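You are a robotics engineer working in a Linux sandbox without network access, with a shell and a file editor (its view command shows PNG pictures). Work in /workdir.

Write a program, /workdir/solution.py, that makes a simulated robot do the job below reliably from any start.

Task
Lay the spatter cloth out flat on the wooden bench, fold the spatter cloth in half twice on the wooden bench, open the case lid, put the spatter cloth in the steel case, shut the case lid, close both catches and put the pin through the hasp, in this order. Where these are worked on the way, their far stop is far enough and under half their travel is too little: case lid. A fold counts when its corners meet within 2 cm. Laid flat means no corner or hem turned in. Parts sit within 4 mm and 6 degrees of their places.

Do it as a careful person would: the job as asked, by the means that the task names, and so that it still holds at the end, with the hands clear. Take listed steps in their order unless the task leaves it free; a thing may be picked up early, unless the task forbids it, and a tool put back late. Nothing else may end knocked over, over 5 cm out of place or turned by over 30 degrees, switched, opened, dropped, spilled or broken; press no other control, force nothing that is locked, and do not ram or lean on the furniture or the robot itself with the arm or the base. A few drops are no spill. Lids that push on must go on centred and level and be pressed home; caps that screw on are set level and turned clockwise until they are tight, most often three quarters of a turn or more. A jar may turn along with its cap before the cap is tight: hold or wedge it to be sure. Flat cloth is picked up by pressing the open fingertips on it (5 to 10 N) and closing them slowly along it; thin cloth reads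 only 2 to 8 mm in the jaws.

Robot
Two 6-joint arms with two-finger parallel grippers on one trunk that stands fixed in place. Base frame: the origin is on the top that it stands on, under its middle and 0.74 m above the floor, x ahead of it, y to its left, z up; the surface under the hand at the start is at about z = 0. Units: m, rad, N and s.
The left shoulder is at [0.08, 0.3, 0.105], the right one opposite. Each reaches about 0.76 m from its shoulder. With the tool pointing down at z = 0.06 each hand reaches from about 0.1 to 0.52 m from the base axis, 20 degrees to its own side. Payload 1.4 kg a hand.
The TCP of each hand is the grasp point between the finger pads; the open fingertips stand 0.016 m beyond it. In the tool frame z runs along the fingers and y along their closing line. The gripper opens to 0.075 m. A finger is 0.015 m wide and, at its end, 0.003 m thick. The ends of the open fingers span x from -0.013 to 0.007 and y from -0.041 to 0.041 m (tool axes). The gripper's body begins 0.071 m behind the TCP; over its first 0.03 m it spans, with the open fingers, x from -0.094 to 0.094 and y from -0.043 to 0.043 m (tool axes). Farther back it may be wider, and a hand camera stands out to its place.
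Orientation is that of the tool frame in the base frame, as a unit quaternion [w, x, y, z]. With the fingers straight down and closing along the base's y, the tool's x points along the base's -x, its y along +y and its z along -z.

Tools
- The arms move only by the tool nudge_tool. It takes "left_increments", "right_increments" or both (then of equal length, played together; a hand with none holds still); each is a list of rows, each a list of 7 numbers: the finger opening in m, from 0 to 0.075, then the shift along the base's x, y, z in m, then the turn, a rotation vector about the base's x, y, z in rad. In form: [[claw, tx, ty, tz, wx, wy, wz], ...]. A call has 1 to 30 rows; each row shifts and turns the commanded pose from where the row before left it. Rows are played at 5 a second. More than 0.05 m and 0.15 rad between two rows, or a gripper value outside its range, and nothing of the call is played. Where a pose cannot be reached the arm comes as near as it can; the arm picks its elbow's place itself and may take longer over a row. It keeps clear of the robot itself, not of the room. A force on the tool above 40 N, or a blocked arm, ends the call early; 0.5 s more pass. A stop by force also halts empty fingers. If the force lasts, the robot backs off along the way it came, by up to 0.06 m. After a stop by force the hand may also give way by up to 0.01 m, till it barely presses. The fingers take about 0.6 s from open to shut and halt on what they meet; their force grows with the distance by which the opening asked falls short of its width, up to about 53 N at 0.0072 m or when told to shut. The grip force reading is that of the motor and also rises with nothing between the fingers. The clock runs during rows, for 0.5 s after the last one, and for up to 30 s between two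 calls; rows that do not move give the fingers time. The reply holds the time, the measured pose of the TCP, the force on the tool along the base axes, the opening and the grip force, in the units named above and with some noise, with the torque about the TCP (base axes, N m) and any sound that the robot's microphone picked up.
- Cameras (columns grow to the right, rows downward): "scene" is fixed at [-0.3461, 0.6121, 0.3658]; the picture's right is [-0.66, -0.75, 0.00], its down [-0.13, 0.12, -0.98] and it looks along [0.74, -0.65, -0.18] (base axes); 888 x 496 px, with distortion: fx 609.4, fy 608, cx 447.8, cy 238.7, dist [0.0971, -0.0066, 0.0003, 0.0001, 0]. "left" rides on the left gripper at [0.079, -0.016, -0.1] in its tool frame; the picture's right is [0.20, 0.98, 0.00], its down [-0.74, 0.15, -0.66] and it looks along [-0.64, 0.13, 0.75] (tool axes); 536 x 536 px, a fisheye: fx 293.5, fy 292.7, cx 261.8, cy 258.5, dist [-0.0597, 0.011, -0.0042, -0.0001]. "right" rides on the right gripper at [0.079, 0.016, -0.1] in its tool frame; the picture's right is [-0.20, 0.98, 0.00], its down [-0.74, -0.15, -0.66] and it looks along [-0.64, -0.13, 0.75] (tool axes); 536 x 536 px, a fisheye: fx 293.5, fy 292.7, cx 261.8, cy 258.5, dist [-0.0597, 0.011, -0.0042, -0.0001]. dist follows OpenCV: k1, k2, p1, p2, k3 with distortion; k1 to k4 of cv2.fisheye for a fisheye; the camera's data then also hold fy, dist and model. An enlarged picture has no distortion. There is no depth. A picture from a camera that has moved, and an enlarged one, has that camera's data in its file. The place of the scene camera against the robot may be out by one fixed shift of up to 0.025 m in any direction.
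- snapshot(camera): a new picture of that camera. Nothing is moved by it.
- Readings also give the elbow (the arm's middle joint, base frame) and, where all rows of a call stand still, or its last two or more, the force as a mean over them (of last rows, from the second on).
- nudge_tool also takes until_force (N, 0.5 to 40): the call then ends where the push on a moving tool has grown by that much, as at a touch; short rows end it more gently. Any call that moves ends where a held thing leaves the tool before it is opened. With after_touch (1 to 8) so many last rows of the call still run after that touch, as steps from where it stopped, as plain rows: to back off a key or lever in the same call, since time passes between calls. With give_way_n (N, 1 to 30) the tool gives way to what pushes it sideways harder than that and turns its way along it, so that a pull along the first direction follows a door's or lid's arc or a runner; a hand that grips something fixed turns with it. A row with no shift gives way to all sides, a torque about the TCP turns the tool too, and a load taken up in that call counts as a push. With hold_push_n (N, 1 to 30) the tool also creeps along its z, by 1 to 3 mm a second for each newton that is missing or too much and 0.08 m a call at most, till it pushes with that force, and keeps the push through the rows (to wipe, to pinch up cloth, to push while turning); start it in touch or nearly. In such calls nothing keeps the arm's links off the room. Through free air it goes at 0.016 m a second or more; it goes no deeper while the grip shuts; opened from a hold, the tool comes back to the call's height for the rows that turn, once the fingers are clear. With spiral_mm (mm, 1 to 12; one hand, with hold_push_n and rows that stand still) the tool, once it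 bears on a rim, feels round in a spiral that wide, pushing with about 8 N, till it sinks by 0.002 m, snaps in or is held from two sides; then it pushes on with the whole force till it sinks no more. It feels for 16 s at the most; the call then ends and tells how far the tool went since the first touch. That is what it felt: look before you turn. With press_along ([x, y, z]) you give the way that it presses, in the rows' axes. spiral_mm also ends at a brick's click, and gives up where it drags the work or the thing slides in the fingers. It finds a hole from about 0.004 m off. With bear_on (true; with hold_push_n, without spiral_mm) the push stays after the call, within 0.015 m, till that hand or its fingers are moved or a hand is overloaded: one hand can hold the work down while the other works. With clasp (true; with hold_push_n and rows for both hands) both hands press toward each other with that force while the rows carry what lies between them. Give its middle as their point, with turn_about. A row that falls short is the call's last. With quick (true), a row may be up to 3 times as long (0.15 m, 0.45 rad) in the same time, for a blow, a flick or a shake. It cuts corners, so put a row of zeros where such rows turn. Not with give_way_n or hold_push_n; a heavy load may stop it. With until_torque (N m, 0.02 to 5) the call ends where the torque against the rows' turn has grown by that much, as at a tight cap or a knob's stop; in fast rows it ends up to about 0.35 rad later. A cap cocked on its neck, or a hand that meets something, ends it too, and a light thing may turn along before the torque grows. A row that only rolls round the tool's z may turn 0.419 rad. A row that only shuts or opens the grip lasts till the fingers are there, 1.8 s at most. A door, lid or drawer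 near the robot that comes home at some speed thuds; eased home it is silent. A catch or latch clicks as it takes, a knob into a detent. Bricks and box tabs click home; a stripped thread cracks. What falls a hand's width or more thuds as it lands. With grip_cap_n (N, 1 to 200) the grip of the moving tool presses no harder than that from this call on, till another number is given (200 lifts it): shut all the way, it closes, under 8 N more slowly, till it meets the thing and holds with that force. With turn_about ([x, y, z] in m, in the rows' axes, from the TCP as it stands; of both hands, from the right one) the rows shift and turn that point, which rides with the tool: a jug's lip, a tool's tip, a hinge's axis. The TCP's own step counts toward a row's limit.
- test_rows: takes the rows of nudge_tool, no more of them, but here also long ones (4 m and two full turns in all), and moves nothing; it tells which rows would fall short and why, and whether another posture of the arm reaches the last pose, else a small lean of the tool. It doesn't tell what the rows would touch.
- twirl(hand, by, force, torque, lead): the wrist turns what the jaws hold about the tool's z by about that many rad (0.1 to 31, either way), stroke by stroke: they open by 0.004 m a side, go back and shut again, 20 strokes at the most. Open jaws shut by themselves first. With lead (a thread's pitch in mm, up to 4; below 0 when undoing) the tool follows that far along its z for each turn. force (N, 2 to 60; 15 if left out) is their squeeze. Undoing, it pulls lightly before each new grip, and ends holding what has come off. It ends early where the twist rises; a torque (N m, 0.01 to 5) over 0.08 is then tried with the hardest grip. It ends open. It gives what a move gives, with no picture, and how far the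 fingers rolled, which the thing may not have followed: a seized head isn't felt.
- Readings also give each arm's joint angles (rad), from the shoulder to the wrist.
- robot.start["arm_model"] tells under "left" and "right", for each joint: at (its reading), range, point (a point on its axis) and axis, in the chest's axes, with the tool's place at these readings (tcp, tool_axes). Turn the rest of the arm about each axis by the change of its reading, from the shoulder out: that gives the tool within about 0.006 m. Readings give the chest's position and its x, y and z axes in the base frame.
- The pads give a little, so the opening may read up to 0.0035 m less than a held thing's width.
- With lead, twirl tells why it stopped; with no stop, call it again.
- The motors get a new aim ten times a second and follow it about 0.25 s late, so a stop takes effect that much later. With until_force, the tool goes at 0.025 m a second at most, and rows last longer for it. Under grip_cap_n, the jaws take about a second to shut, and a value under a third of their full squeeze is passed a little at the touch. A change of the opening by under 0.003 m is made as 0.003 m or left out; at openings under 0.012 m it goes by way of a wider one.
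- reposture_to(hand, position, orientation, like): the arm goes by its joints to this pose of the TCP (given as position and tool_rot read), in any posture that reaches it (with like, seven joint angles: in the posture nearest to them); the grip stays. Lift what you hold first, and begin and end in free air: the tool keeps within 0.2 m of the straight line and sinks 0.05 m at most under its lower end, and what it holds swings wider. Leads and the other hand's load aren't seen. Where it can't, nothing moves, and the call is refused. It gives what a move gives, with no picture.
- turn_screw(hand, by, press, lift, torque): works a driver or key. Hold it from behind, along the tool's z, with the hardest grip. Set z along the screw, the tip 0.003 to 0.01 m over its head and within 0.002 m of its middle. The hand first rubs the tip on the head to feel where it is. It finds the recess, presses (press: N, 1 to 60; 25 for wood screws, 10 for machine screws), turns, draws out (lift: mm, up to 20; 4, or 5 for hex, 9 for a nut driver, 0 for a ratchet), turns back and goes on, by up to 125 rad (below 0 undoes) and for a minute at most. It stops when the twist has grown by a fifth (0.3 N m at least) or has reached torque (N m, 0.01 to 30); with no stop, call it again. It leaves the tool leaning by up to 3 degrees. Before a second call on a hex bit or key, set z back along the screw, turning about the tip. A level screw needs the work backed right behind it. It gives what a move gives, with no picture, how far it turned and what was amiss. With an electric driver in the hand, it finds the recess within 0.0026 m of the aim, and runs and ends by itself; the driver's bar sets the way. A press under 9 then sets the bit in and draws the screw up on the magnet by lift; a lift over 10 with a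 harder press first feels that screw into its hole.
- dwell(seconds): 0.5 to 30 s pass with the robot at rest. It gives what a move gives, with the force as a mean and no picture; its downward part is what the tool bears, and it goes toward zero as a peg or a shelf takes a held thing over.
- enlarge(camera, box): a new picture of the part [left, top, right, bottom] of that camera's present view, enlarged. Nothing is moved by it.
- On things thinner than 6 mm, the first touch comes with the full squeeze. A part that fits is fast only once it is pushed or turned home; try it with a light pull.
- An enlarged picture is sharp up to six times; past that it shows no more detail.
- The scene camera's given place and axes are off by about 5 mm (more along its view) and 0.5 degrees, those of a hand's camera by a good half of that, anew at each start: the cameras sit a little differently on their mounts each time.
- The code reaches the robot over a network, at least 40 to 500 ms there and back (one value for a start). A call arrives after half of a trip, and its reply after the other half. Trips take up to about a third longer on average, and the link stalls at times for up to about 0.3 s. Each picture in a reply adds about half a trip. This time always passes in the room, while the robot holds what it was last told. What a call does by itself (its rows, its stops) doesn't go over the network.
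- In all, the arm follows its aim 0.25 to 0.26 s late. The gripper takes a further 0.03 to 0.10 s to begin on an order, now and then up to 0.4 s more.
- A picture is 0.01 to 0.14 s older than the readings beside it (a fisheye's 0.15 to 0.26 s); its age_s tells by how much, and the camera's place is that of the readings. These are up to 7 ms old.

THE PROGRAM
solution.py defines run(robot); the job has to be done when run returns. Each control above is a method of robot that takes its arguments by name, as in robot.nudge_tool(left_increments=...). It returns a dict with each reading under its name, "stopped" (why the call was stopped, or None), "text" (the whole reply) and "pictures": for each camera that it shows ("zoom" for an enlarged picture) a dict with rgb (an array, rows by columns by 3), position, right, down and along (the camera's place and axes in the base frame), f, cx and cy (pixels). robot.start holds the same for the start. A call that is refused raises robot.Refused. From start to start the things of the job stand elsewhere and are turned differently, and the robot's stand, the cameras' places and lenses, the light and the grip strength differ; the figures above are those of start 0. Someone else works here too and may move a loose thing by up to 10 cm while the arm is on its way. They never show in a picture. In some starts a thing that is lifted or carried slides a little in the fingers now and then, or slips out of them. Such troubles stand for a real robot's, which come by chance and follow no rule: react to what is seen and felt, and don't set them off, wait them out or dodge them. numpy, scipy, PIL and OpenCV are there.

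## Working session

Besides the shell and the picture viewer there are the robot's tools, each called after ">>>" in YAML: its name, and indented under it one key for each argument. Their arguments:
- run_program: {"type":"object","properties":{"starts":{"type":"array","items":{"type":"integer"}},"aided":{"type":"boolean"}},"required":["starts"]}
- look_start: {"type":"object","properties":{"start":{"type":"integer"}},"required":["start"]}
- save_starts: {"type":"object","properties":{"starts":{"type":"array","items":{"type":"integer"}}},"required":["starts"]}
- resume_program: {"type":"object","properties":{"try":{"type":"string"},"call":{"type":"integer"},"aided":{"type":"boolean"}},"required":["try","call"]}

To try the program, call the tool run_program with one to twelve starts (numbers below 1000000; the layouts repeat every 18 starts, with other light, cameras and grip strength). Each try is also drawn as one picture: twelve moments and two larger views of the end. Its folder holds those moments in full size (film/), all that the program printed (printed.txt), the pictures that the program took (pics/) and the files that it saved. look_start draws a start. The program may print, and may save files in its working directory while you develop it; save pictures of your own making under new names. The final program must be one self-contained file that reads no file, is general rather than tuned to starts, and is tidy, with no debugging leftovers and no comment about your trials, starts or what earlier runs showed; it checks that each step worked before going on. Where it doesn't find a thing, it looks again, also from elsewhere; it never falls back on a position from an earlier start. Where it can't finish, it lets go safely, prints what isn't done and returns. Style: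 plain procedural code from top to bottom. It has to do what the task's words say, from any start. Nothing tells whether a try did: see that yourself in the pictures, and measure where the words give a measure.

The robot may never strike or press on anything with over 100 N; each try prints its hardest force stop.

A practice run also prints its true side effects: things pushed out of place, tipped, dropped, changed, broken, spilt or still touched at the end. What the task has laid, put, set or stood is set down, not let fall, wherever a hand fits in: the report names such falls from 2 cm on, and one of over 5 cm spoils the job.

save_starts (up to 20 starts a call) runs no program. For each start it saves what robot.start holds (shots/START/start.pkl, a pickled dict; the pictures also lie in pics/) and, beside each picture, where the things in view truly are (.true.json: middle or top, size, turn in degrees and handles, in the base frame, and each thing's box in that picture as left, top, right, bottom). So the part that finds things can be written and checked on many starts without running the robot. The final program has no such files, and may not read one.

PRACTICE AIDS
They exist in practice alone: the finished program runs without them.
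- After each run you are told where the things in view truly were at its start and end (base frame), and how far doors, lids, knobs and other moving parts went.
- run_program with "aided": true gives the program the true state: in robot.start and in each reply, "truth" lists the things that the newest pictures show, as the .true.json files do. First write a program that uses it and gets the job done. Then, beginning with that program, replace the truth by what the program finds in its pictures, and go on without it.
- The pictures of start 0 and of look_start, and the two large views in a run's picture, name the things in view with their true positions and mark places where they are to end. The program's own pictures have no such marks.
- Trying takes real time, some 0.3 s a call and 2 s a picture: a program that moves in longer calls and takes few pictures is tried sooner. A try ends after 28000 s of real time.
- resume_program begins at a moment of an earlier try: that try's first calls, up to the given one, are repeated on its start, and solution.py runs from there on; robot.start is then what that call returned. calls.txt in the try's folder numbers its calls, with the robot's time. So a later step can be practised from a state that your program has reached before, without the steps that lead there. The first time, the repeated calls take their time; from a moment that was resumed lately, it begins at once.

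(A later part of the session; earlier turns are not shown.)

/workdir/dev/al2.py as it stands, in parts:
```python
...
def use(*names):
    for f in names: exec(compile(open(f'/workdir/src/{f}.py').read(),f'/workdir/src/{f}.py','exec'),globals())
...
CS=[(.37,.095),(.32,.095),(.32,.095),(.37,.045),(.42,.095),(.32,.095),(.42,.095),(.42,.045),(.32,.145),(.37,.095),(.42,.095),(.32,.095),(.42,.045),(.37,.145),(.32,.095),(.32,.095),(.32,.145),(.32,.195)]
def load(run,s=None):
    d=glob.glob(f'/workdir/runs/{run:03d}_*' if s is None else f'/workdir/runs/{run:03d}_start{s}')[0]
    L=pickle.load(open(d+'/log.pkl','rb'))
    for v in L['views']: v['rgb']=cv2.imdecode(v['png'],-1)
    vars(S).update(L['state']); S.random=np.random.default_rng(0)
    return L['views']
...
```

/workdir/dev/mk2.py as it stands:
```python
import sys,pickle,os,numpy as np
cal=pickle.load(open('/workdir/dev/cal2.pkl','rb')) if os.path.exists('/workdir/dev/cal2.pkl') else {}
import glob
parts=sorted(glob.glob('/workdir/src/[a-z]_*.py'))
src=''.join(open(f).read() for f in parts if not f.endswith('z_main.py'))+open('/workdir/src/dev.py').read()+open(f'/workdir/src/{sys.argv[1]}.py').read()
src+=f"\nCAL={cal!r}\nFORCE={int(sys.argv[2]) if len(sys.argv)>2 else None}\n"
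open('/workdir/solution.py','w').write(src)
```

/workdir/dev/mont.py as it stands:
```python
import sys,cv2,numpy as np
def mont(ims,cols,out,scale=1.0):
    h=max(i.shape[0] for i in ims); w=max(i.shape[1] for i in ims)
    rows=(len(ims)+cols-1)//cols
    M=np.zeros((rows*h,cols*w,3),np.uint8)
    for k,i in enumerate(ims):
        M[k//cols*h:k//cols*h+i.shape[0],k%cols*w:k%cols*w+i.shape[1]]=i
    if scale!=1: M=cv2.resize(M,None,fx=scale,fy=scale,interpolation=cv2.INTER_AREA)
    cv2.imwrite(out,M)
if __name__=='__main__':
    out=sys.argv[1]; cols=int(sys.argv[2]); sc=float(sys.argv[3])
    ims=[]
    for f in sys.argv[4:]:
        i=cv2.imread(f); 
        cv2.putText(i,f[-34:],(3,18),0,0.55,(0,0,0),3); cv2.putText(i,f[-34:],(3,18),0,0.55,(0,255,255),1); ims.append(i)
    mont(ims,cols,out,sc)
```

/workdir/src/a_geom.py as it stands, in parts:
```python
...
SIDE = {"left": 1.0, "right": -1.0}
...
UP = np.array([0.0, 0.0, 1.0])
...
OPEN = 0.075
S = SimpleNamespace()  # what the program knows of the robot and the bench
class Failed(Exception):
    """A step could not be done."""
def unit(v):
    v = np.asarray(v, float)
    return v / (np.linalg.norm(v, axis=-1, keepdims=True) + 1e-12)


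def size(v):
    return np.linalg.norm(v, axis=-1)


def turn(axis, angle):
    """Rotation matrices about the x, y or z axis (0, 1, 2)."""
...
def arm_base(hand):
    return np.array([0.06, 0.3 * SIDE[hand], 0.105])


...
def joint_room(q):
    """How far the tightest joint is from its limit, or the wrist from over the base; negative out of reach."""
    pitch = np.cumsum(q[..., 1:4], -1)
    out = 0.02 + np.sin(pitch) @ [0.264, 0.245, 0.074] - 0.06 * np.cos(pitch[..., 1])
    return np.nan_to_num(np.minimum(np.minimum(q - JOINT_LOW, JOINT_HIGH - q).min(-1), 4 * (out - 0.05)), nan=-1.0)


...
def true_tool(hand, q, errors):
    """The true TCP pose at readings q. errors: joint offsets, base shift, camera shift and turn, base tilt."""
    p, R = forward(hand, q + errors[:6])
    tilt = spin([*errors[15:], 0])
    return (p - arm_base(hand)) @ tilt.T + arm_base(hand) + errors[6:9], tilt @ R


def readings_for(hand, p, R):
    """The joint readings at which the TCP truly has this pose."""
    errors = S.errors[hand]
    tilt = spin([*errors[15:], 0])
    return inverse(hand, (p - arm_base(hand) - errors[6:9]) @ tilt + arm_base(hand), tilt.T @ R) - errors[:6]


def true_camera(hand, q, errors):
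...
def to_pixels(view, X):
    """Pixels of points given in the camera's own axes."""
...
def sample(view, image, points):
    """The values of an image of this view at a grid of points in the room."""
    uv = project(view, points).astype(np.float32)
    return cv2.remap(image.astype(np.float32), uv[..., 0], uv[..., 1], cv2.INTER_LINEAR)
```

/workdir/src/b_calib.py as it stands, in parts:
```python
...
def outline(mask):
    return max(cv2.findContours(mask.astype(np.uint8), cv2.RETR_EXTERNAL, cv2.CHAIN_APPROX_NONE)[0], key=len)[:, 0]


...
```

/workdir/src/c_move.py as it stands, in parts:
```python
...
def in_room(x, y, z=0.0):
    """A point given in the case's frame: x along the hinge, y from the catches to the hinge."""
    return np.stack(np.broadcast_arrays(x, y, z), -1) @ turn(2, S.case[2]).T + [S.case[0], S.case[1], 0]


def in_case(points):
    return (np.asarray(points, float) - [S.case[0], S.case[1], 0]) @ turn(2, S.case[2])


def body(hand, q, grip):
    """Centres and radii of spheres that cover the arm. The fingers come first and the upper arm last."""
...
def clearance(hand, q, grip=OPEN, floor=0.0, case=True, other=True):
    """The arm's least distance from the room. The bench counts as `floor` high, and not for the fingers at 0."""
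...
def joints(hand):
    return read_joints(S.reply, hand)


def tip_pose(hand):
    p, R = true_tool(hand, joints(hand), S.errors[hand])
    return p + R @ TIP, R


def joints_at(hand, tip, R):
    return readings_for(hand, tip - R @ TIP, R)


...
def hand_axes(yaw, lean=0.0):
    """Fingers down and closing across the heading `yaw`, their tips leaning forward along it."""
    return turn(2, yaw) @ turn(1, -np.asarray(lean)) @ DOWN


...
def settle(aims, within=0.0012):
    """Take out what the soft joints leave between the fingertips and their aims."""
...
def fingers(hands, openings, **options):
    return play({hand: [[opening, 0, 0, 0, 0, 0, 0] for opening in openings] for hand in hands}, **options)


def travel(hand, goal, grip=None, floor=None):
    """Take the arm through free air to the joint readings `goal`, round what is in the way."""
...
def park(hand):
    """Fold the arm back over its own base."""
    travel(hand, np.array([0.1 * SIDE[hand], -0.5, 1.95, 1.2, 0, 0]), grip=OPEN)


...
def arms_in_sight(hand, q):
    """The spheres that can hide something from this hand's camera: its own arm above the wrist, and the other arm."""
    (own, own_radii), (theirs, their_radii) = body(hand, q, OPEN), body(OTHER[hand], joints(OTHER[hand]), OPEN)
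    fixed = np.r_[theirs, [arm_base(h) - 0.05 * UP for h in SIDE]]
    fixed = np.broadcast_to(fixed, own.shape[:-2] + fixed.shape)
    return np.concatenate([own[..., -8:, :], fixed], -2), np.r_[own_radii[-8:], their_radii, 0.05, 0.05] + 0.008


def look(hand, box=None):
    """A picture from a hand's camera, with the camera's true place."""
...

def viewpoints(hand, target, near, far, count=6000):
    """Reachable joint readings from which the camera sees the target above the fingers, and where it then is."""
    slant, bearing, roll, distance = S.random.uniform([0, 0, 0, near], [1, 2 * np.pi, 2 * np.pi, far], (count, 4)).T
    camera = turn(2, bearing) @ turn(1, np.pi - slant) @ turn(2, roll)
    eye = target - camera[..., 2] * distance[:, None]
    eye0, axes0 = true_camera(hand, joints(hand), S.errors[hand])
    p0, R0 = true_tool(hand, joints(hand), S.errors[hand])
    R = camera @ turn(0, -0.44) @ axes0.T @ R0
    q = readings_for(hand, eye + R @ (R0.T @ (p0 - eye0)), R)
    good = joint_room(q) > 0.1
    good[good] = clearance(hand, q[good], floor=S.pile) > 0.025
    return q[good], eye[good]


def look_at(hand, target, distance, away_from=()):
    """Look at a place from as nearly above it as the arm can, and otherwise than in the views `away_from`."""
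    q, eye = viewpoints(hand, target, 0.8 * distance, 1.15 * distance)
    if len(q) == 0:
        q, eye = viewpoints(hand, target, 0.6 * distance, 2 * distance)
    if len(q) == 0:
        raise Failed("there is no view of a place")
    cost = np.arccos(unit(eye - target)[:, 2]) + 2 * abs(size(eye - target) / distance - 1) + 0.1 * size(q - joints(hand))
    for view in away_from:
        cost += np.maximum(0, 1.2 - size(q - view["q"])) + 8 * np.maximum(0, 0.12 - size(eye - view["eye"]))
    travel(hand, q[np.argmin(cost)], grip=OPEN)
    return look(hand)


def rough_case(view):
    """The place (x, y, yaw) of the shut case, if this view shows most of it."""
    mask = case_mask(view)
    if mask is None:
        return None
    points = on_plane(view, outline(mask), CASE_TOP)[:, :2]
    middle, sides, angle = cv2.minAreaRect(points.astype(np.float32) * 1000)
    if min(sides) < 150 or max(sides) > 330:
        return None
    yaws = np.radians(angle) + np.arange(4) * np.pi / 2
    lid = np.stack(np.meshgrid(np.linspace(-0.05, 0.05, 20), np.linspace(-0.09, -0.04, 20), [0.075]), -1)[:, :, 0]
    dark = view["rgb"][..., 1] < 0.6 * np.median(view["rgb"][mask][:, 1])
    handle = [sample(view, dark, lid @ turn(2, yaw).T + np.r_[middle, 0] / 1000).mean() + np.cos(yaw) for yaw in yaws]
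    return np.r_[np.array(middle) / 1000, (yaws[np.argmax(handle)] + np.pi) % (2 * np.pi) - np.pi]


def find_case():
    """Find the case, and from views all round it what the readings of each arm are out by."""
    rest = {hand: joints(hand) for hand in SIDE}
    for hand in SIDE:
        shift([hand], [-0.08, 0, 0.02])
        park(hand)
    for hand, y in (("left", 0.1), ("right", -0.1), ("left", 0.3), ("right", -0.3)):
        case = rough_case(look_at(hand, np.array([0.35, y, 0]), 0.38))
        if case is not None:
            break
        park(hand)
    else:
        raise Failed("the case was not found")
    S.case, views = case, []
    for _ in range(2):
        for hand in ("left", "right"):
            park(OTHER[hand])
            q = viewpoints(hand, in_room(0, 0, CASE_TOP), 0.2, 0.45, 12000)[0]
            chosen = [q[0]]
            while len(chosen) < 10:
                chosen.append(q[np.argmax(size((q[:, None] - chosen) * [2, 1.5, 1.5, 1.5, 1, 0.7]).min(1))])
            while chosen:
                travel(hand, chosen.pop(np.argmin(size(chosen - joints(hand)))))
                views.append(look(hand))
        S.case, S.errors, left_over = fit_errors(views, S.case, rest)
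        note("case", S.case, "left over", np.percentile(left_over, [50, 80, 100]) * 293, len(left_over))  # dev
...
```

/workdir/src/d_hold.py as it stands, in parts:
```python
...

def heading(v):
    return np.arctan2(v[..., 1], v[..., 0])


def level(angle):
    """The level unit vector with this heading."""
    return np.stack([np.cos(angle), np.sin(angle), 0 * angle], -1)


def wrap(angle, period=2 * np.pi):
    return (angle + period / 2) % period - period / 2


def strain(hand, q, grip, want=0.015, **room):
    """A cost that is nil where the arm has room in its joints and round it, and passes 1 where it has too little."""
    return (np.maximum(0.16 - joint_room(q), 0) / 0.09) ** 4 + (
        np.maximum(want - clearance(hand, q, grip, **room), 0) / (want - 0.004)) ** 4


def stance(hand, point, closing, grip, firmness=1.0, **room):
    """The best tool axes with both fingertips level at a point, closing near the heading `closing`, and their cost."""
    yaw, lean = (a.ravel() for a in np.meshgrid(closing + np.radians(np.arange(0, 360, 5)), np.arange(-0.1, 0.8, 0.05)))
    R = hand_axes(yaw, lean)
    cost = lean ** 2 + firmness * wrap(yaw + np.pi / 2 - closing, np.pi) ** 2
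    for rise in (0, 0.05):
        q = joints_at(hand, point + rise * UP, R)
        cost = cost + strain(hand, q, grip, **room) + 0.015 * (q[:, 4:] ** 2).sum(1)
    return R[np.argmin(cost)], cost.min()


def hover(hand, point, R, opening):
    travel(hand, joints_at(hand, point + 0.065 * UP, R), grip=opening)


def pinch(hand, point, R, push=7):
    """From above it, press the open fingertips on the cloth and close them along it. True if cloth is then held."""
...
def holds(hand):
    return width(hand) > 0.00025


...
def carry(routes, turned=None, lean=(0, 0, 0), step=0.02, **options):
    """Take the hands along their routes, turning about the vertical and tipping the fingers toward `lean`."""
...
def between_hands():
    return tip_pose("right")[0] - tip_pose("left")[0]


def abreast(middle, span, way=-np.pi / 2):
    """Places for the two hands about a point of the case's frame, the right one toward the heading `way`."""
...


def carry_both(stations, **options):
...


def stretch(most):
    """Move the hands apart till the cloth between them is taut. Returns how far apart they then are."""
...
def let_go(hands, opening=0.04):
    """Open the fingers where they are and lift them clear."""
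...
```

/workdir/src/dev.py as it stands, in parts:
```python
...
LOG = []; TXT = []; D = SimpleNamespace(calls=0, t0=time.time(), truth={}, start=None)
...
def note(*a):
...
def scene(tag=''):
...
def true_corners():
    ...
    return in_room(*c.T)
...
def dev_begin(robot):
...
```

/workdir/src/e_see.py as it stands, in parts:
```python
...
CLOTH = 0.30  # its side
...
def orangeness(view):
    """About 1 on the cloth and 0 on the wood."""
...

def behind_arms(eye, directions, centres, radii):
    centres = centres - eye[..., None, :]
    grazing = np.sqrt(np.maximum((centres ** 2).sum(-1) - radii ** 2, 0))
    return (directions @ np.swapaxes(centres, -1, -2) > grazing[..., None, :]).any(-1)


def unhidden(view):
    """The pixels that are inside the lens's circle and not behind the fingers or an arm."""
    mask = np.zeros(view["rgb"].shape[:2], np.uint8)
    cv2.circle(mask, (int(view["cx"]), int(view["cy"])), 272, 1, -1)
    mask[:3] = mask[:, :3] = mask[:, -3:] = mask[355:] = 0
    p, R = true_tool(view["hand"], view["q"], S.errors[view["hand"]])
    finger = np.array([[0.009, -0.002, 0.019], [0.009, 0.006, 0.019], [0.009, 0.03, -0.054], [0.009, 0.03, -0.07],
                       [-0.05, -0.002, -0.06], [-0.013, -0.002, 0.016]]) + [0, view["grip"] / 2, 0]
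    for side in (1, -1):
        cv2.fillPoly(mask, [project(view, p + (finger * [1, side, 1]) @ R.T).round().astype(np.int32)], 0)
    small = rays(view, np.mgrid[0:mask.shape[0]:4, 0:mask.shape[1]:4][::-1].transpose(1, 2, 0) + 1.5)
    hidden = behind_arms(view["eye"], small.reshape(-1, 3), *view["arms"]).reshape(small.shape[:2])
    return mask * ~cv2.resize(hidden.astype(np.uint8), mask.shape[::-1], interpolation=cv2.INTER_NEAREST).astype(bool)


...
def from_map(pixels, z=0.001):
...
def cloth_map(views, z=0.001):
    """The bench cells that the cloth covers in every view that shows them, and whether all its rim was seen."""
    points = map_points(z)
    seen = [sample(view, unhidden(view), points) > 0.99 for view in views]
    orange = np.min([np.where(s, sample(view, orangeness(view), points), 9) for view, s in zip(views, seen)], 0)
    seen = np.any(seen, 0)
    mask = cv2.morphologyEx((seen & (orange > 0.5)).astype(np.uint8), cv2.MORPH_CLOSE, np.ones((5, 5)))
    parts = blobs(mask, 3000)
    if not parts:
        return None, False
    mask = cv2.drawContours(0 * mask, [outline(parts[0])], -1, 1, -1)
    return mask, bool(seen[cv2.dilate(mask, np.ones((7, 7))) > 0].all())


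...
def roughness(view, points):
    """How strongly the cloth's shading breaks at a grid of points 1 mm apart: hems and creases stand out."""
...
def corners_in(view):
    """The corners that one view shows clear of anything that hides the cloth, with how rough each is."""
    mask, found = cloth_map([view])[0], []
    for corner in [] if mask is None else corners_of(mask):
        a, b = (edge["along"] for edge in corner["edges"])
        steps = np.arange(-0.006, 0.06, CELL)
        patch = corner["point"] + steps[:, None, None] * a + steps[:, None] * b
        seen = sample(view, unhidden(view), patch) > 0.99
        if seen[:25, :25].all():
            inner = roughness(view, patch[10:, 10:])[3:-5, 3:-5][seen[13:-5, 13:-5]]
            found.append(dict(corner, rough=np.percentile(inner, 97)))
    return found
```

View /tmp/a.png

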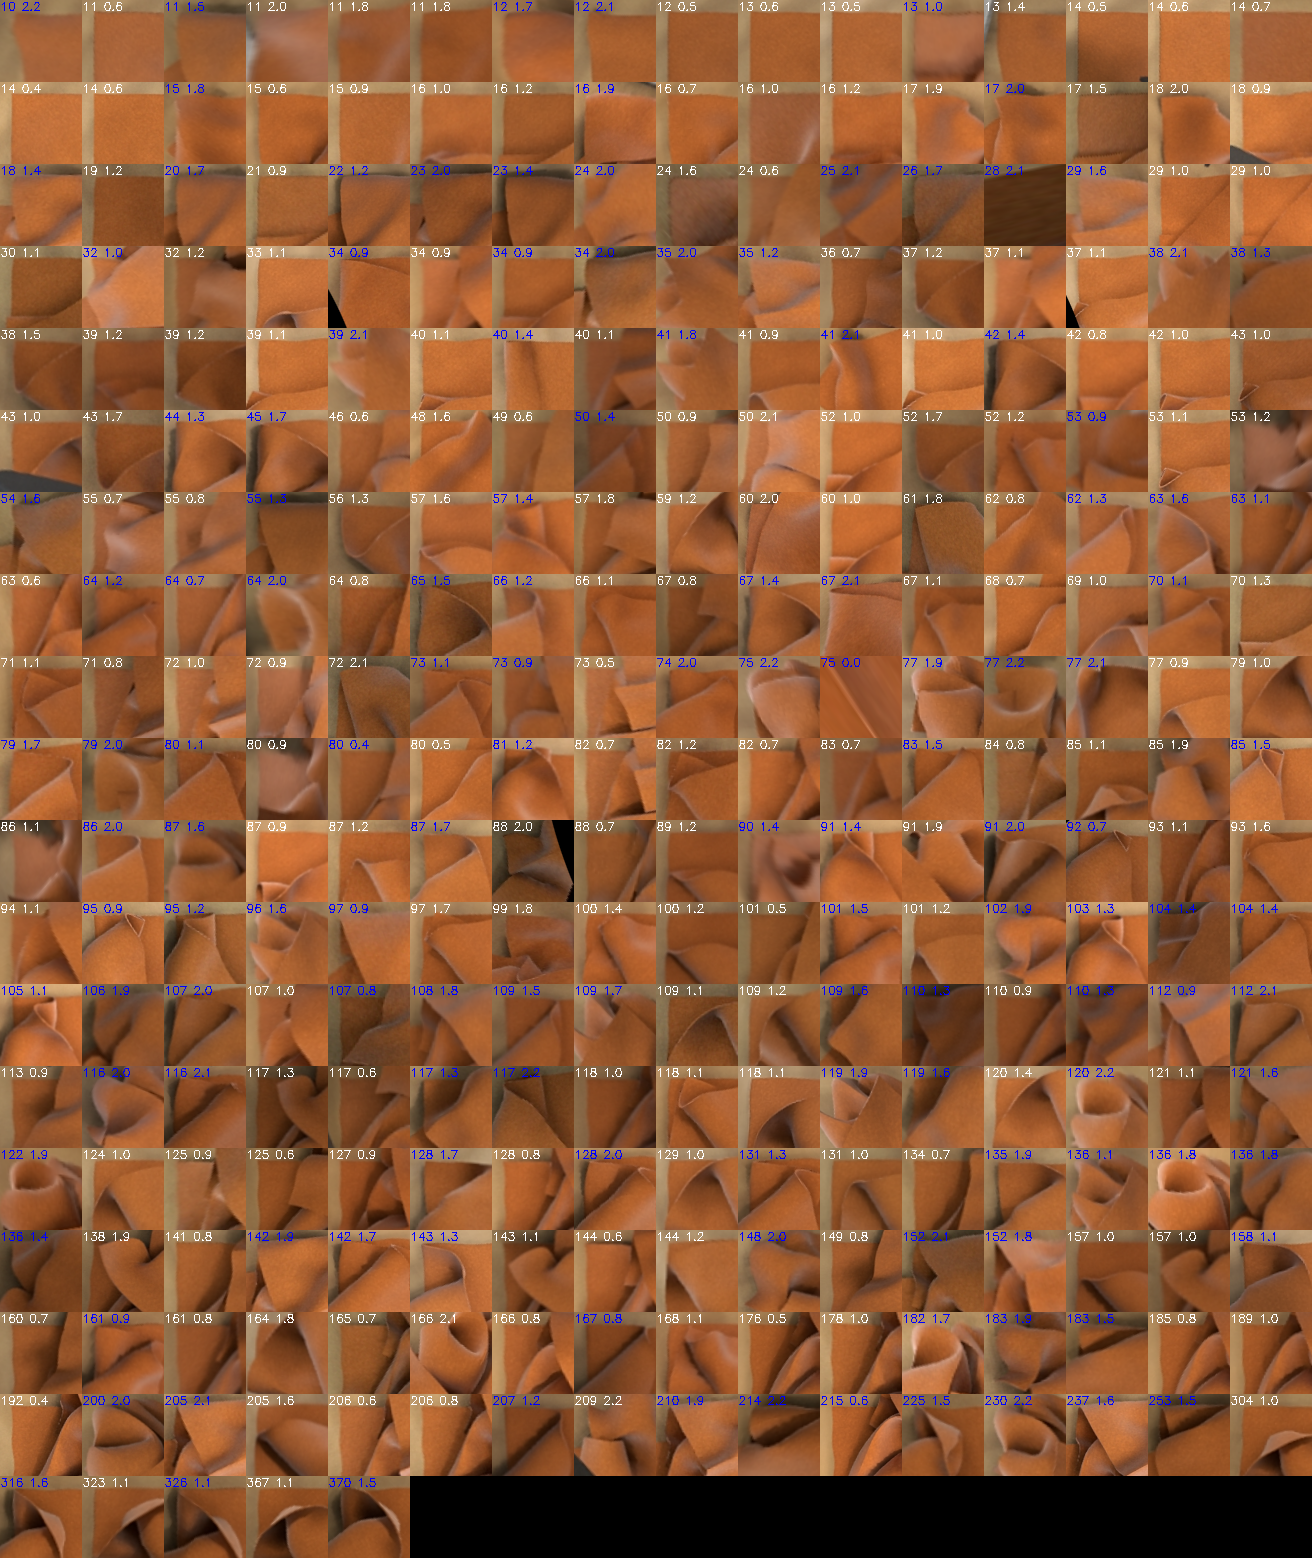

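```bash
cd /workdir && python - <<'E'
s=open('src/c_move.py').read()
old=s[s.index("def viewpoints("):s.index("def rough_case(")]
new='''def viewpoints(hand, target, near, far, count=6000):
    """Reachable joint readings from which the camera sees the target above the fingers."""
    slant, bearing, roll, distance = S.random.uniform([0, 0, 0, near], [1, 2 * np.pi, 2 * np.pi, far], (count, 4)).T
    camera = turn(2, bearing) @ turn(1, np.pi - slant) @ turn(2, roll)
    eye = target - camera[..., 2] * distance[:, None]
    eye0, axes0 = true_camera(hand, joints(hand), S.errors[hand])
    p0, R0 = true_tool(hand, joints(hand), S.errors[hand])
    R = camera @ turn(0, -0.48) @ axes0.T @ R0
    q = readings_for(hand, eye + R @ (R0.T @ (p0 - eye0)), R)
    good = joint_room(q) > 0.1
    good[good] = clearance(hand, q[good], floor=S.pile) > 0.025
    return q[good]


def behind_arms(eye, directions, centres, radii):
    centres = centres - eye[..., None, :]
    grazing = np.sqrt(np.maximum((centres ** 2).sum(-1) - radii ** 2, 0))
    return (directions @ np.swapaxes(centres, -1, -2) > grazing[..., None, :]).any(-1)


def shows(hand, q, spots):
    """Which spots the camera has in clear sight at joint readings q, and the way from it to each."""
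    eye, axes = true_camera(hand, q, S.errors[hand])
    lens = S.robot.start["pictures"][hand]
    ways = spots - eye[..., None, :]
    u, v = np.moveaxis(to_pixels(lens, ways @ axes) - [lens["cx"], lens["cy"]], -1, 0)
    clear = (np.hypot(u, v) < 245) & (v < 0.6 * np.maximum(0, abs(u) - 100) - 55)
    return clear & ~behind_arms(eye, unit(ways), *arms_in_sight(hand, q)), ways


def look_over(hand, spots, views=(), distance=0.35):
    """Take the picture that adds most to what the views so far show of these spots."""
    spots = np.reshape(spots, (-1, 3))
    q = viewpoints(hand, spots.mean(0), 0.6 * distance, 1.5 * distance)
    if len(q) == 0:
        raise Failed("there is no view of a place")
    clear, ways = shows(hand, q, spots)
    worth = clear * unit(ways)[..., 2] ** 2 * np.minimum(distance / size(ways), 1)
    for view in views:
        seen, old_ways = shows(view["hand"], view["q"], spots)
        worth *= np.where(seen, 0.4 * np.minimum(size(unit(ways) - unit(old_ways)) / 0.45, 1), 1)
    travel(hand, q[np.argmax(worth.sum(1) / (1 + 0.04 * size(q - joints(hand))))], grip=OPEN)
    return look(hand)


def square(middle, side, count=5):
    """A level grid of spots about a point."""
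    steps = np.linspace(-side / 2, side / 2, count)
    return middle + np.array([[x, y, 0] for x in steps for y in steps])


'''
s=s.replace(old,new)
s=s.replace("rough_case(look_at(hand, np.array([0.35, y, 0]), 0.38))","rough_case(look_over(hand, square([0.35, y, 0], 0.3)))")
s=s.replace("0.2, 0.45, 12000)[0]","0.2, 0.45, 12000)")
open('src/c_move.py','w').write(s)

s=open('src/e_see.py').read()
s=s[:s.index("def behind_arms(")]+s[s.index("def unhidden("):]
s=s.replace('''    """The bench cells that the cloth covers in every view that shows them, and whether all its rim was seen."""''','''    """The bench cells that the cloth covers in every view that shows them."""''')
s=s.replace('''    if not parts:
        return None, False
    mask = cv2.drawContours(0 * mask, [outline(parts[0])], -1, 1, -1)
    return mask, bool(seen[cv2.dilate(mask, np.ones((7, 7))) > 0].all())
''','''    return cv2.drawContours(0 * mask, [outline(parts[0])], -1, 1, -1) if parts else None
''')
s=s.replace("mask, found = cloth_map([view])[0], []","mask, found = cloth_map([view]), []")
s=s.replace('''            inner = roughness(view, patch[10:, 10:])[3:-5, 3:-5][seen[13:-5, 13:-5]]
''','''            inner = roughness(view, patch[10:, 10:])[3:-10, 3:-10][seen[13:-10, 13:-10]]
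''')
s+='''

def sure_corners(views):
    """The corners on which views from different sides agree, and which so lie on the bench; the surest first."""
    sightings = sorted((c for view in views for c in corners_in(view)), key=lambda c: c["doubt"])
    sure = []
    while sightings:
        first = sightings[0]
        alike = [size(c["point"] - first["point"]) < 0.01 and c["inward"] @ first["inward"] > 0.9 for c in sightings]
        group = [c for c, same in zip(sightings, alike) if same]
        sightings = [c for c, same in zip(sightings, alike) if not same]
        if len(group) > 1:
            points, rough = np.array([c["point"] for c in group]), min(c["rough"] for c in group)
            doubt = np.mean([c["doubt"] for c in group]) + size(points.std(0)) / 0.003 + min(rough / 0.06, 1.5)
            sure.append(dict(first, point=points.mean(0), rough=rough, doubt=doubt))
    return sorted(sure, key=lambda c: c["doubt"])


def survey(middle):
    """Views of the cloth, sought first about `middle`, that show all its rim twice; and its outline."""
    views, spots = [], square(middle, 0.36)
    for _ in range(5):
        views.append(look_over("right", spots, views))
        mask = cloth_map(views)
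        if mask is None:
            spots = square(middle, 0.5, 7)
            continue
        rim = outline(cv2.dilate(mask, np.ones((15, 15))))
        spots = from_map(rim[::len(rim) // 36])
        if (np.sum([shows("right", view["q"], spots)[0] for view in views], 0) >= 2).all():
            break
    if mask is None:
        raise Failed("the cloth was not found")
    return views, mask
'''
open('src/e_see.py','w').write(s)
s=open('src/d_hold.py').read()
s=s.replace("for rise in (0, 0.05):","for rise in (0, HOVER):").replace("point + 0.065 * UP","point + HOVER * UP").replace("def heading(v):","HOVER = 0.06\n\n\ndef heading(v):")
s=s.replace("    return R[np.argmin(cost)], cost.min()","    return R[np.argmin(cost)], cost.min()")
open('src/d_hold.py','w').write(s)
E
cat > /tmp/v.py <<'E'
exec(open('/workdir/dev/al2.py').read()); use('b_calib','c_move','d_hold','e_see')
for s in (0,1,2,3,4,7,8,9,10,12,13,17):
    V=[v for v in load(8,s) if v.get('hand') and 'spatter cloth' in v['truth'] and 'find_case' not in v['where']]
    for v in V:
        c,r=body(v['hand'],v['q'],OPEN); v['arms']=(c[-8:],r[-8:]+.008)
        v['eye'],v['axes']=true_camera(v['hand'],v['q'],S.errors[v['hand']])
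    t=in_room(*(np.array(v['truth']['spatter cloth']['own_corners'])-[*CS[s],0]).T)
    W=[v for v in V if v['hand']=='right'][:3]
    print(s,len(V),len(W),[(f"c{np.argmin(size(t-c['point']))}" if size(t-c['point']).min()<.008 else 'x',round(float(c['doubt']),1),int(c['rough']*1000)) for c in sure_corners(W)])
E
python /tmp/v.py
```

```text
0 7 3 [('c1', 1.7, 21), ('c3', 2.9, 113), ('x', 3.6, 11), ('x', 4.1, 90)]
1 7 3 [('c3', 1.8, 16), ('c1', 2.6, 69), ('x', 3.3, 88), ('x', 3.7, 21)]
2 7 3 [('c3', 1.5, 14), ('c1', 2.4, 34), ('x', 3.1, 156), ('x', 4.6, 93)]
3 7 3 [('c1', 1.9, 36), ('c3', 2.6, 71), ('x', 3.0, 109), ('x', 3.7, 23)]
4 7 3 [('c1', 2.0, 28), ('c3', 2.7, 298), ('x', 3.3, 328), ('x', 4.9, 193), ('c0', 6.2, 122)]
7 7 3 [('c3', 2.3, 38), ('c1', 2.7, 105), ('x', 3.6, 104), ('x', 5.8, 87)]
8 7 3 [('c3', 1.7, 32), ('c1', 1.8, 35), ('x', 3.0, 81)]
9 7 3 [('c1', 2.7, 73), ('x', 3.5, 129), ('c0', 4.0, 53), ('c3', 4.5, 101)]
10 7 3 [('c1', 2.0, 42), ('c3', 3.3, 85), ('x', 3.8, 111), ('x', 3.9, 111), ('x', 5.3, 121)]
12 7 3 [('c3', 1.7, 18), ('c1', 2.5, 81), ('x', 4.2, 65), ('x', 4.2, 31), ('c0', 5.5, 150)]
13 7 3 [('c3', 2.7, 66), ('x', 3.3, 75)]
17 7 3 [('x', 2.5, 38), ('c1', 2.6, 118), ('c3', 2.6, 67), ('x', 3.2, 13), ('x', 4.0, 39)]
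```

```bash
cd /workdir && python - <<'E'
s=open('src/d_hold.py').read()
old=s[s.index("def stance("):s.index("def hover(")]
new='''def stance(hand, point, closing, grip, later=None, **room):
    """The best tool axes with both fingertips level at a point, closing along the heading `closing`, and their cost.

    later: a place and a turn about the vertical for which the wrist has to have room too."""
    yaw, lean = (a.ravel() for a in np.meshgrid(closing + np.radians(np.arange(0, 360, 5)), np.arange(-0.7, 0.8, 0.05)))
    R = hand_axes(yaw, lean)
    cost = lean ** 2 + 8 * wrap(yaw + np.pi / 2 - closing, np.pi) ** 2
    R, yaw, cost = R[cost < 4], yaw[cost < 4], cost[cost < 4]
    for rise in (0, HOVER):
        q = joints_at(hand, point + rise * UP, R)
        cost = cost + strain(hand, q, grip, **room) + 0.015 * np.nan_to_num((q[:, 4:] ** 2).sum(1))
    if later is not None:
        roll = wrap(yaw - heading(point - arm_base(hand))) + later[1] - wrap(
            heading(later[0] - arm_base(hand)) - heading(point - arm_base(hand)))
        cost = cost + 2 * np.maximum(abs(roll) - 1.9, 0) ** 2
    return R[np.argmin(cost)], cost.min()


'''
s=s.replace(old,new); open('src/d_hold.py','w').write(s)
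E
cat > src/f_flat.py <<'E'


# ---------------------------------------------------------------- laying the cloth flat

INSET, GAP = 0.018, 0.012  # the fingers' way in from the side, and the outer finger's distance from the hem


def cloth_place():
    """The middle of the free square of bench, in the case's frame."""
    return np.array([min(S.far - 0.02, 0.46 - S.case[0]) - CLOTH / 2, -0.342, 0])


def hem_grip(hand, corner, edge, bite, later=None):
    """How to pinch a corner with one finger `bite` inside one of its two hems and the other on the bench."""
    along, across = corner["edges"][edge]["along"], corner["edges"][1 - edge]["along"]
    offset = INSET * along + (bite - GAP) / 2 * across
    R, cost = stance(hand, corner["point"] + offset, heading(across), bite + GAP, later)
    return dict(hand=hand, corner=corner, offset=offset, R=R, cost=cost, opening=bite + GAP)


def take_corner(grip):
    """Pinch up a corner, after a last look from just above it."""
    hand, corner = grip["hand"], grip["corner"]
    point = corner["point"]
    note("take_corner", hand, in_case(point), "doubt", corner["doubt"], "cost", grip["cost"], "lean", np.arccos(-grip["R"][2, 2]), "opening", grip["opening"])  # dev
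    hover(hand, point + grip["offset"], grip["R"], grip["opening"])
    view = look(hand)
    alike = [c for c in corners_in(view) if size(c["point"] - point) < 0.015 and c["inward"] @ corner["inward"] > 0.85]
    note("again", [c["point"] - point for c in alike])  # dev
    inside = square(point + 0.016 * corner["inward"], 0.008, 3)[None]
    if alike:
        point = min(alike, key=lambda c: c["doubt"])["point"]
    elif (sample(view, unhidden(view) * (orangeness(view) < 0.3), inside) > 0.5).mean() > 0.5:
        return False
    return pinch(hand, point + grip["offset"], grip["R"])


def put_down():
    """Lower whatever the hands still hold to the bench and let go of it."""
    hands = [hand for hand in SIDE if S.grip[hand] == 0]
    if hands:
        middle = in_room(*cloth_place())
        carry({hand: [middle + np.clip(tip_pose(hand)[0] - middle, -0.11, 0.11) * [1, 1, 0] + 0.04 * UP] for hand in hands})
        let_go(hands)


def both_hold():
    return holds("left") and holds("right")


def lay_triangle(place):
    """Hang the cloth by a diagonal and draw it down away from the robot, so that a third corner lies out."""
    high = abreast(place + [-0.01, 0, 0.215], 0.3)
    turned = wrap(heading(high["right"] - high["left"]) - heading(between_hands()))
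    carry_both([high], turned=dict.fromkeys(SIDE, turned))
    if not both_hold():
        return False
    span = stretch(0.33)
    scene()  # dev
    carry_both([abreast(place + [x, 0, z], min(span, most)) for x, z, most in
                ((-0.01, 0.19, 0.33), (0.06, 0.14, 0.32), (0.12, 0.08, 0.3), (0.13, 0.02, 0.28))])
    return both_hold()


def lay_sheet(place, bite, sweep):
    """Hang the cloth by the hem that both hands hold and draw it down toward the robot."""
    hang = CLOTH - bite
    far = place + [CLOTH / 2 + 0.012, 0, 0]
    swing = wrap(S.case[2] - np.pi / 2 - heading(between_hands()))
    turned = {hand: swing + wrap(S.case[2] - heading(S.held[hand][:, 1]) - swing, np.pi) for hand in SIDE}
    note("turned", turned["left"], turned["right"], swing)  # dev
    carry_both([abreast(place + [0.06, 0, 0.16], 0.23, -np.pi / 2 - swing / 2),
                abreast(far + [-0.03, 0, hang + 0.035], 0.245)], turned=turned)
    if not both_hold():
        return False
    span = stretch(0.275)
    settle(abreast(far + [-0.02, 0, hang + 0.035], span), 0.005)
    scene()  # dev
    path = ((0, 0.03), (0, 0), (0.035, -0.02), (0.15, -0.11), (0.24, -0.21), (hang + 0.012, 0.012 - hang))
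    carry_both([abreast(far + [-back, 0, hang + up], span) for back, up in path])
    look("left"); look("right")  # dev
    if sweep:
        fingers(SIDE, [0.012, 0.03, 0.05, 0.05])
        look("left"); look("right")  # dev
        settle({hand: tip_pose(hand)[0] * [1, 1, 0] + 0.005 * UP for hand in SIDE}, 0.002)
        carry({hand: [tip_pose(hand)[0] + in_room(-0.035, 0) - in_room(0, 0)] for hand in SIDE}, step=0.008)
        look("left"); look("right")  # dev
    let_go(SIDE, 0.05)
    return True


def hem_grips(corners, bite, avoid=None):
    """The best two grips on the ends of one hem, or None."""
    found = []
    end = abreast(cloth_place() + [bite - CLOTH / 2, 0, 0], 0.26)
    for a in corners:
        for b in corners:
            way = b["point"] - a["point"]
            swing = wrap(S.case[2] - np.pi / 2 - heading(way))
            for edge in (0, 1):
                straight = min(a["edges"][edge]["along"] @ unit(way), -b["edges"][1 - edge]["along"] @ unit(way))
                if 0.2 < size(way) < CLOTH + 0.012 and straight > 0.85 and abs(swing) < 1.9 and max(a["rough"], b["rough"]) < 0.05:
                    grips = [hem_grip("right", b, 1 - edge, bite, (end["right"], swing)),
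                             hem_grip("left", a, edge, bite, (end["left"], swing))]
                    note("  pair", in_case(a["point"]), in_case(b["point"]), "trailing" if edge else "leading", "swing", swing, [g["cost"] for g in grips])  # dev
                    if max(grip["cost"] for grip in grips) < 2.5:
                        found.append((sum(g["cost"] + g["corner"]["doubt"] for g in grips) + abs(swing) + 10 * (edge == avoid), edge, grips))
    if found: note("PAIR", "trailing" if min(found, key=lambda f: f[0])[1] else "leading", bite)  # dev
    return min(found, key=lambda f: f[0])[2] if found else None


def far_grips(corners):
    """The best two grips on corners that lie far apart, or None."""
    best = {hand: [min((hem_grip(hand, c, edge, 0.038) for edge in (0, 1)), key=lambda g: g["cost"]) for c in corners[:5]]
            for hand in SIDE}
    found = []
    for left in best["left"]:
        for right in best["right"]:
            way = right["corner"]["point"] - left["corner"]["point"]
            swing = wrap(S.case[2] - np.pi / 2 - heading(way))
            if size(way) > 0.15 and abs(swing) < 1.9 and max(left["cost"], right["cost"]) < 2.5:
                cost = sum(g["cost"] + g["corner"]["doubt"] for g in (left, right)) + 0.3 * abs(swing) - 15 * size(way)
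                found.append((cost + S.random.normal(0, 0.2), [right, left]))
    return min(found, key=lambda f: f[0])[1] if found else None


def take_tip(place):
    """With the left hand still on its corner, take the triangle's tip by the hem that leads to that hand."""
    views, spots = [], square(in_room(*place + [-0.06, 0, 0]), 0.18)
    for _ in range(3):
        views.append(look_over("right", spots, views, 0.28))
        corners = [c for c in sure_corners(views) if c["doubt"] < 3 and in_case(c["point"])[0] < place[0] + 0.06]
        if corners:
            way = unit(tip_pose("left")[0] - corners[0]["point"])
            edge = int(np.argmax([e["along"] @ way for e in corners[0]["edges"]]))
            later = abreast(place + [0.038 - CLOTH / 2, 0, 0], 0.26)["right"], wrap(S.case[2] + np.pi / 2 - heading(way))
            grip = hem_grip("right", corners[0], edge, 0.038, later)
            return grip["cost"] < 2.5 and (take_corner(grip) or let_go(["right"]) or take_corner(grip))
    return False
E
cat > src/x5.py <<'E'
def report(tag,views,mask,cs):
    t=true_corners(); T=D.truth['spatter cloth']
    note('STATE',tag,T['lies_open'],T['top_z'],in_case(t).round(3),'area',mask.sum()/9e4,'views',len(views),'last',len(LOG)-1)
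    note('  corners',*[(f"c{np.argmin(size(t-c['point']))}" if size(t-c['point']).min()<.008 else 'x',round(float(c['doubt']),1),int(c['rough']*1000)) for c in cs])
def mid_fold(place):
    c=true_corners(); l=in_case(c); left=c[np.argsort(l[:,1])[2:]]; right=c[np.argsort(l[:,1])[:2]]
    ends={'left':left.mean(0)*[1,1,0],'right':right.mean(0)*[1,1,0]}; way=unit(ends['right']-ends['left'])
    for h in ('right','left'):
        p=ends[h]+SIDE[h]*0.022*way; R,cost=stance(h,p,heading(way)+np.pi/2,0.07); note('mid',h,cost,np.arccos(-R[2,2]))
        for k in range(2):
            hover(h,p,R,0.07)
            if pinch(h,p,R): break
            let_go([h])
    carry_both([abreast(place+[0.04,0,0.145],0.245)]); span=stretch(0.27); scene(); look('left'); look('right')
    carry_both([abreast(place+[x,0,z],span) for x,z in ((0.13,0.14),(0.13,0.11),(0.06,0.09),(0.02,0.06),(-0.03,0.01))],lean=0.5*level(S.case[2]))
    look('left'); look('right'); let_go(SIDE); park('left'); views,mask=survey(in_room(*place)); report('folded',views,mask,sure_corners(views))
def take_all(grips):
    for g in grips:
        if not take_corner(g):
            if S.grip[g['hand']]==0: let_go([g['hand']])
            if not take_corner(g): return False
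    return True
def main(robot):
    dev_begin(robot); place=cloth_place(); pairs=0
    var=[(0.025,False),(0.038,True),(0.025,True)]
    for n in range(5):
        park('left'); views,mask=survey(in_room(*place)); cs=sure_corners(views); report(n,views,mask,cs)
        T=D.truth['spatter cloth']
        if T['lies_open']>0.95 and pairs>=1 or pairs>=2 or S.reply['clock']>330: break
        bite,sweep=var[(D.start+pairs)%3]
        grips=hem_grips(cs,bite,avoid=0)
        if grips:
            note('sweep',sweep)
            if take_all(grips) and lay_sheet(place,bite,sweep): pairs+=1
        else:
            grips=far_grips(cs)
            if not grips: note('no grips'); break
            if take_all(grips) and lay_triangle(place):
                let_go(['right']); S.pile=0.06
                if take_tip(place): lay_sheet(place,0.038,False)
        put_down()
    if T['lies_open']>0.9: mid_fold(place)
E
python dev/mk2.py x5 && python dev/fake.py 1 17 7| cut -c1-600 | tail -5;  grep -E "\] (take_c|turned|mid|not seen|  pair|PAIR|STATE|  corners)" /tmp/log.txt | cut -d']' -f2- | cut -c1-150 | head -12
```

```text
1 sim 177 cpu 40 ['[92 t=145 w=30] span 0.2778 pull 0', '[95 t=145 w=32] carry left room 0.3482 clear 0.02699 jump 0.03678 z [0.2908,-0.071,-0.9541] y [0.954,-0.0544,0.2948]', '[95 t=145 w=32] carry right room 0.3225 clear 0.01653 jump 0.06484 z [0.0664,-0.0237,-0.9975] y [-0.9977,0.0092,-0.0667]', '[99 t=150 w=33] carry left room 0.3963 clear 0.02688 jump 0.06719 z [0.147,-0.2482,-0.9575] y [0.9875,-0.0183,0.1563]', '[99 t=150 w=33] carry right room 0.3178 clear 0.01668 jump 0.06314 z [0.1059,-0.0678,-0.9921] y [-0.9944,-0.0106,-0.1054]', "[112 t=177 w=40]   corners ('c1', 0.5, 0) ('c3', 0.5,
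17 sim 179 cpu 42 ['[206 t=152 w=71] span 0.2764 pull 0', '[209 t=152 w=73] carry left room 0.4813 clear 0.02777 jump 0.04211 z [0.2202,-0.1188,-0.9682] y [0.9753,0.0081,0.2209]', '[209 t=152 w=73] carry right room 0.3244 clear 0.01755 jump 0.06686 z [0.1313,-0.0171,-0.9912] y [-0.9906,-0.0417,-0.1305]', '[213 t=158 w=75] carry left room 0.6165 clear 0.02739 jump 0.05117 z [0.1483,-0.2931,-0.9445] y [0.9889,0.0369,0.1439]', '[213 t=158 w=75] carry right room 0.3695 clear 0.01753 jump 0.06641 z [0.1585,-0.0176,-0.9872] y [-0.9865,-0.0451,-0.1576]', "[225 t=179 w=83]   corners ('c3', 0.7, 0) ('c
7 sim 183 cpu 38 ['[316 t=152 w=112] span 0.2769 pull 0', '[319 t=152 w=114] carry left room 0.3885 clear 0.02844 jump 0.03587 z [0.4963,-0.2138,-0.8414] y [0.7947,0.502,0.3412]', '[319 t=152 w=114] carry right room 0.143 clear 0.01654 jump 0.06463 z [0.0825,-0.0263,-0.9962] y [-0.9959,0.0359,-0.0834]', '[323 t=157 w=115] carry left room 0.7226 clear 0.04017 jump 0.05696 z [0.3848,-0.3699,-0.8456] y [0.814,0.568,0.1219]', '[323 t=157 w=115] carry right room 0.143 clear 0.01686 jump 0.04524 z [0.135,-0.1217,-0.9833] y [-0.9908,-0.0174,-0.1339]', "[333 t=183 w=120]   corners ('c3', 0.4, 0) ('c2'
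 STATE 0 1 0.002 [[0.08,-0.205,0.001],[0.08,-0.495,0.001],[-0.16,-0.495,0.001],[-0.16,-0.205,0.001]] area 0.768 views 5 last 78
   corners ('c3', 0.7, 0) ('c1', 0.8, 0) ('c0', 0.9, 0) ('c2', 0.9, 0)
   pair [-0.1614,-0.205,0.001] [0.0777,-0.2041,0.001] trailing swing -1.574 [1.8289,0.8356]
   pair [-0.1614,-0.205,0.001] [-0.1604,-0.4939,0.001] leading swing -0.003382 [0.1842,0.2168]
   pair [0.0787,-0.4929,0.001] [-0.1604,-0.4939,0.001] trailing swing 1.567 [14.8967,145040311.357]
   pair [0.0777,-0.2041,0.001] [-0.1614,-0.205,0.001] leading swing 1.567 [0.2877,1116.7573]
   pair [0.0777,-0.2041,0.001] [0.0787,-0.4929,0.001] trailing swing -0.003253 [0.267,2817.6782]
   pair [-0.1604,-0.4939,0.001] [0.0787,-0.4929,0.001] leading swing -1.575 [23.9306,145040311.2708]
 PAIR trailing 0.038
 take_corner right [0.0777,-0.2041,0.001] doubt 0.8586 cost 1.829 lean 0.75 opening 0.05
 take_corner left [-0.1614,-0.205,0.001] doubt 0.6963 cost 0.8356 lean 0.7 opening 0.05
 turned -1.396 -1.92 -1.567
```

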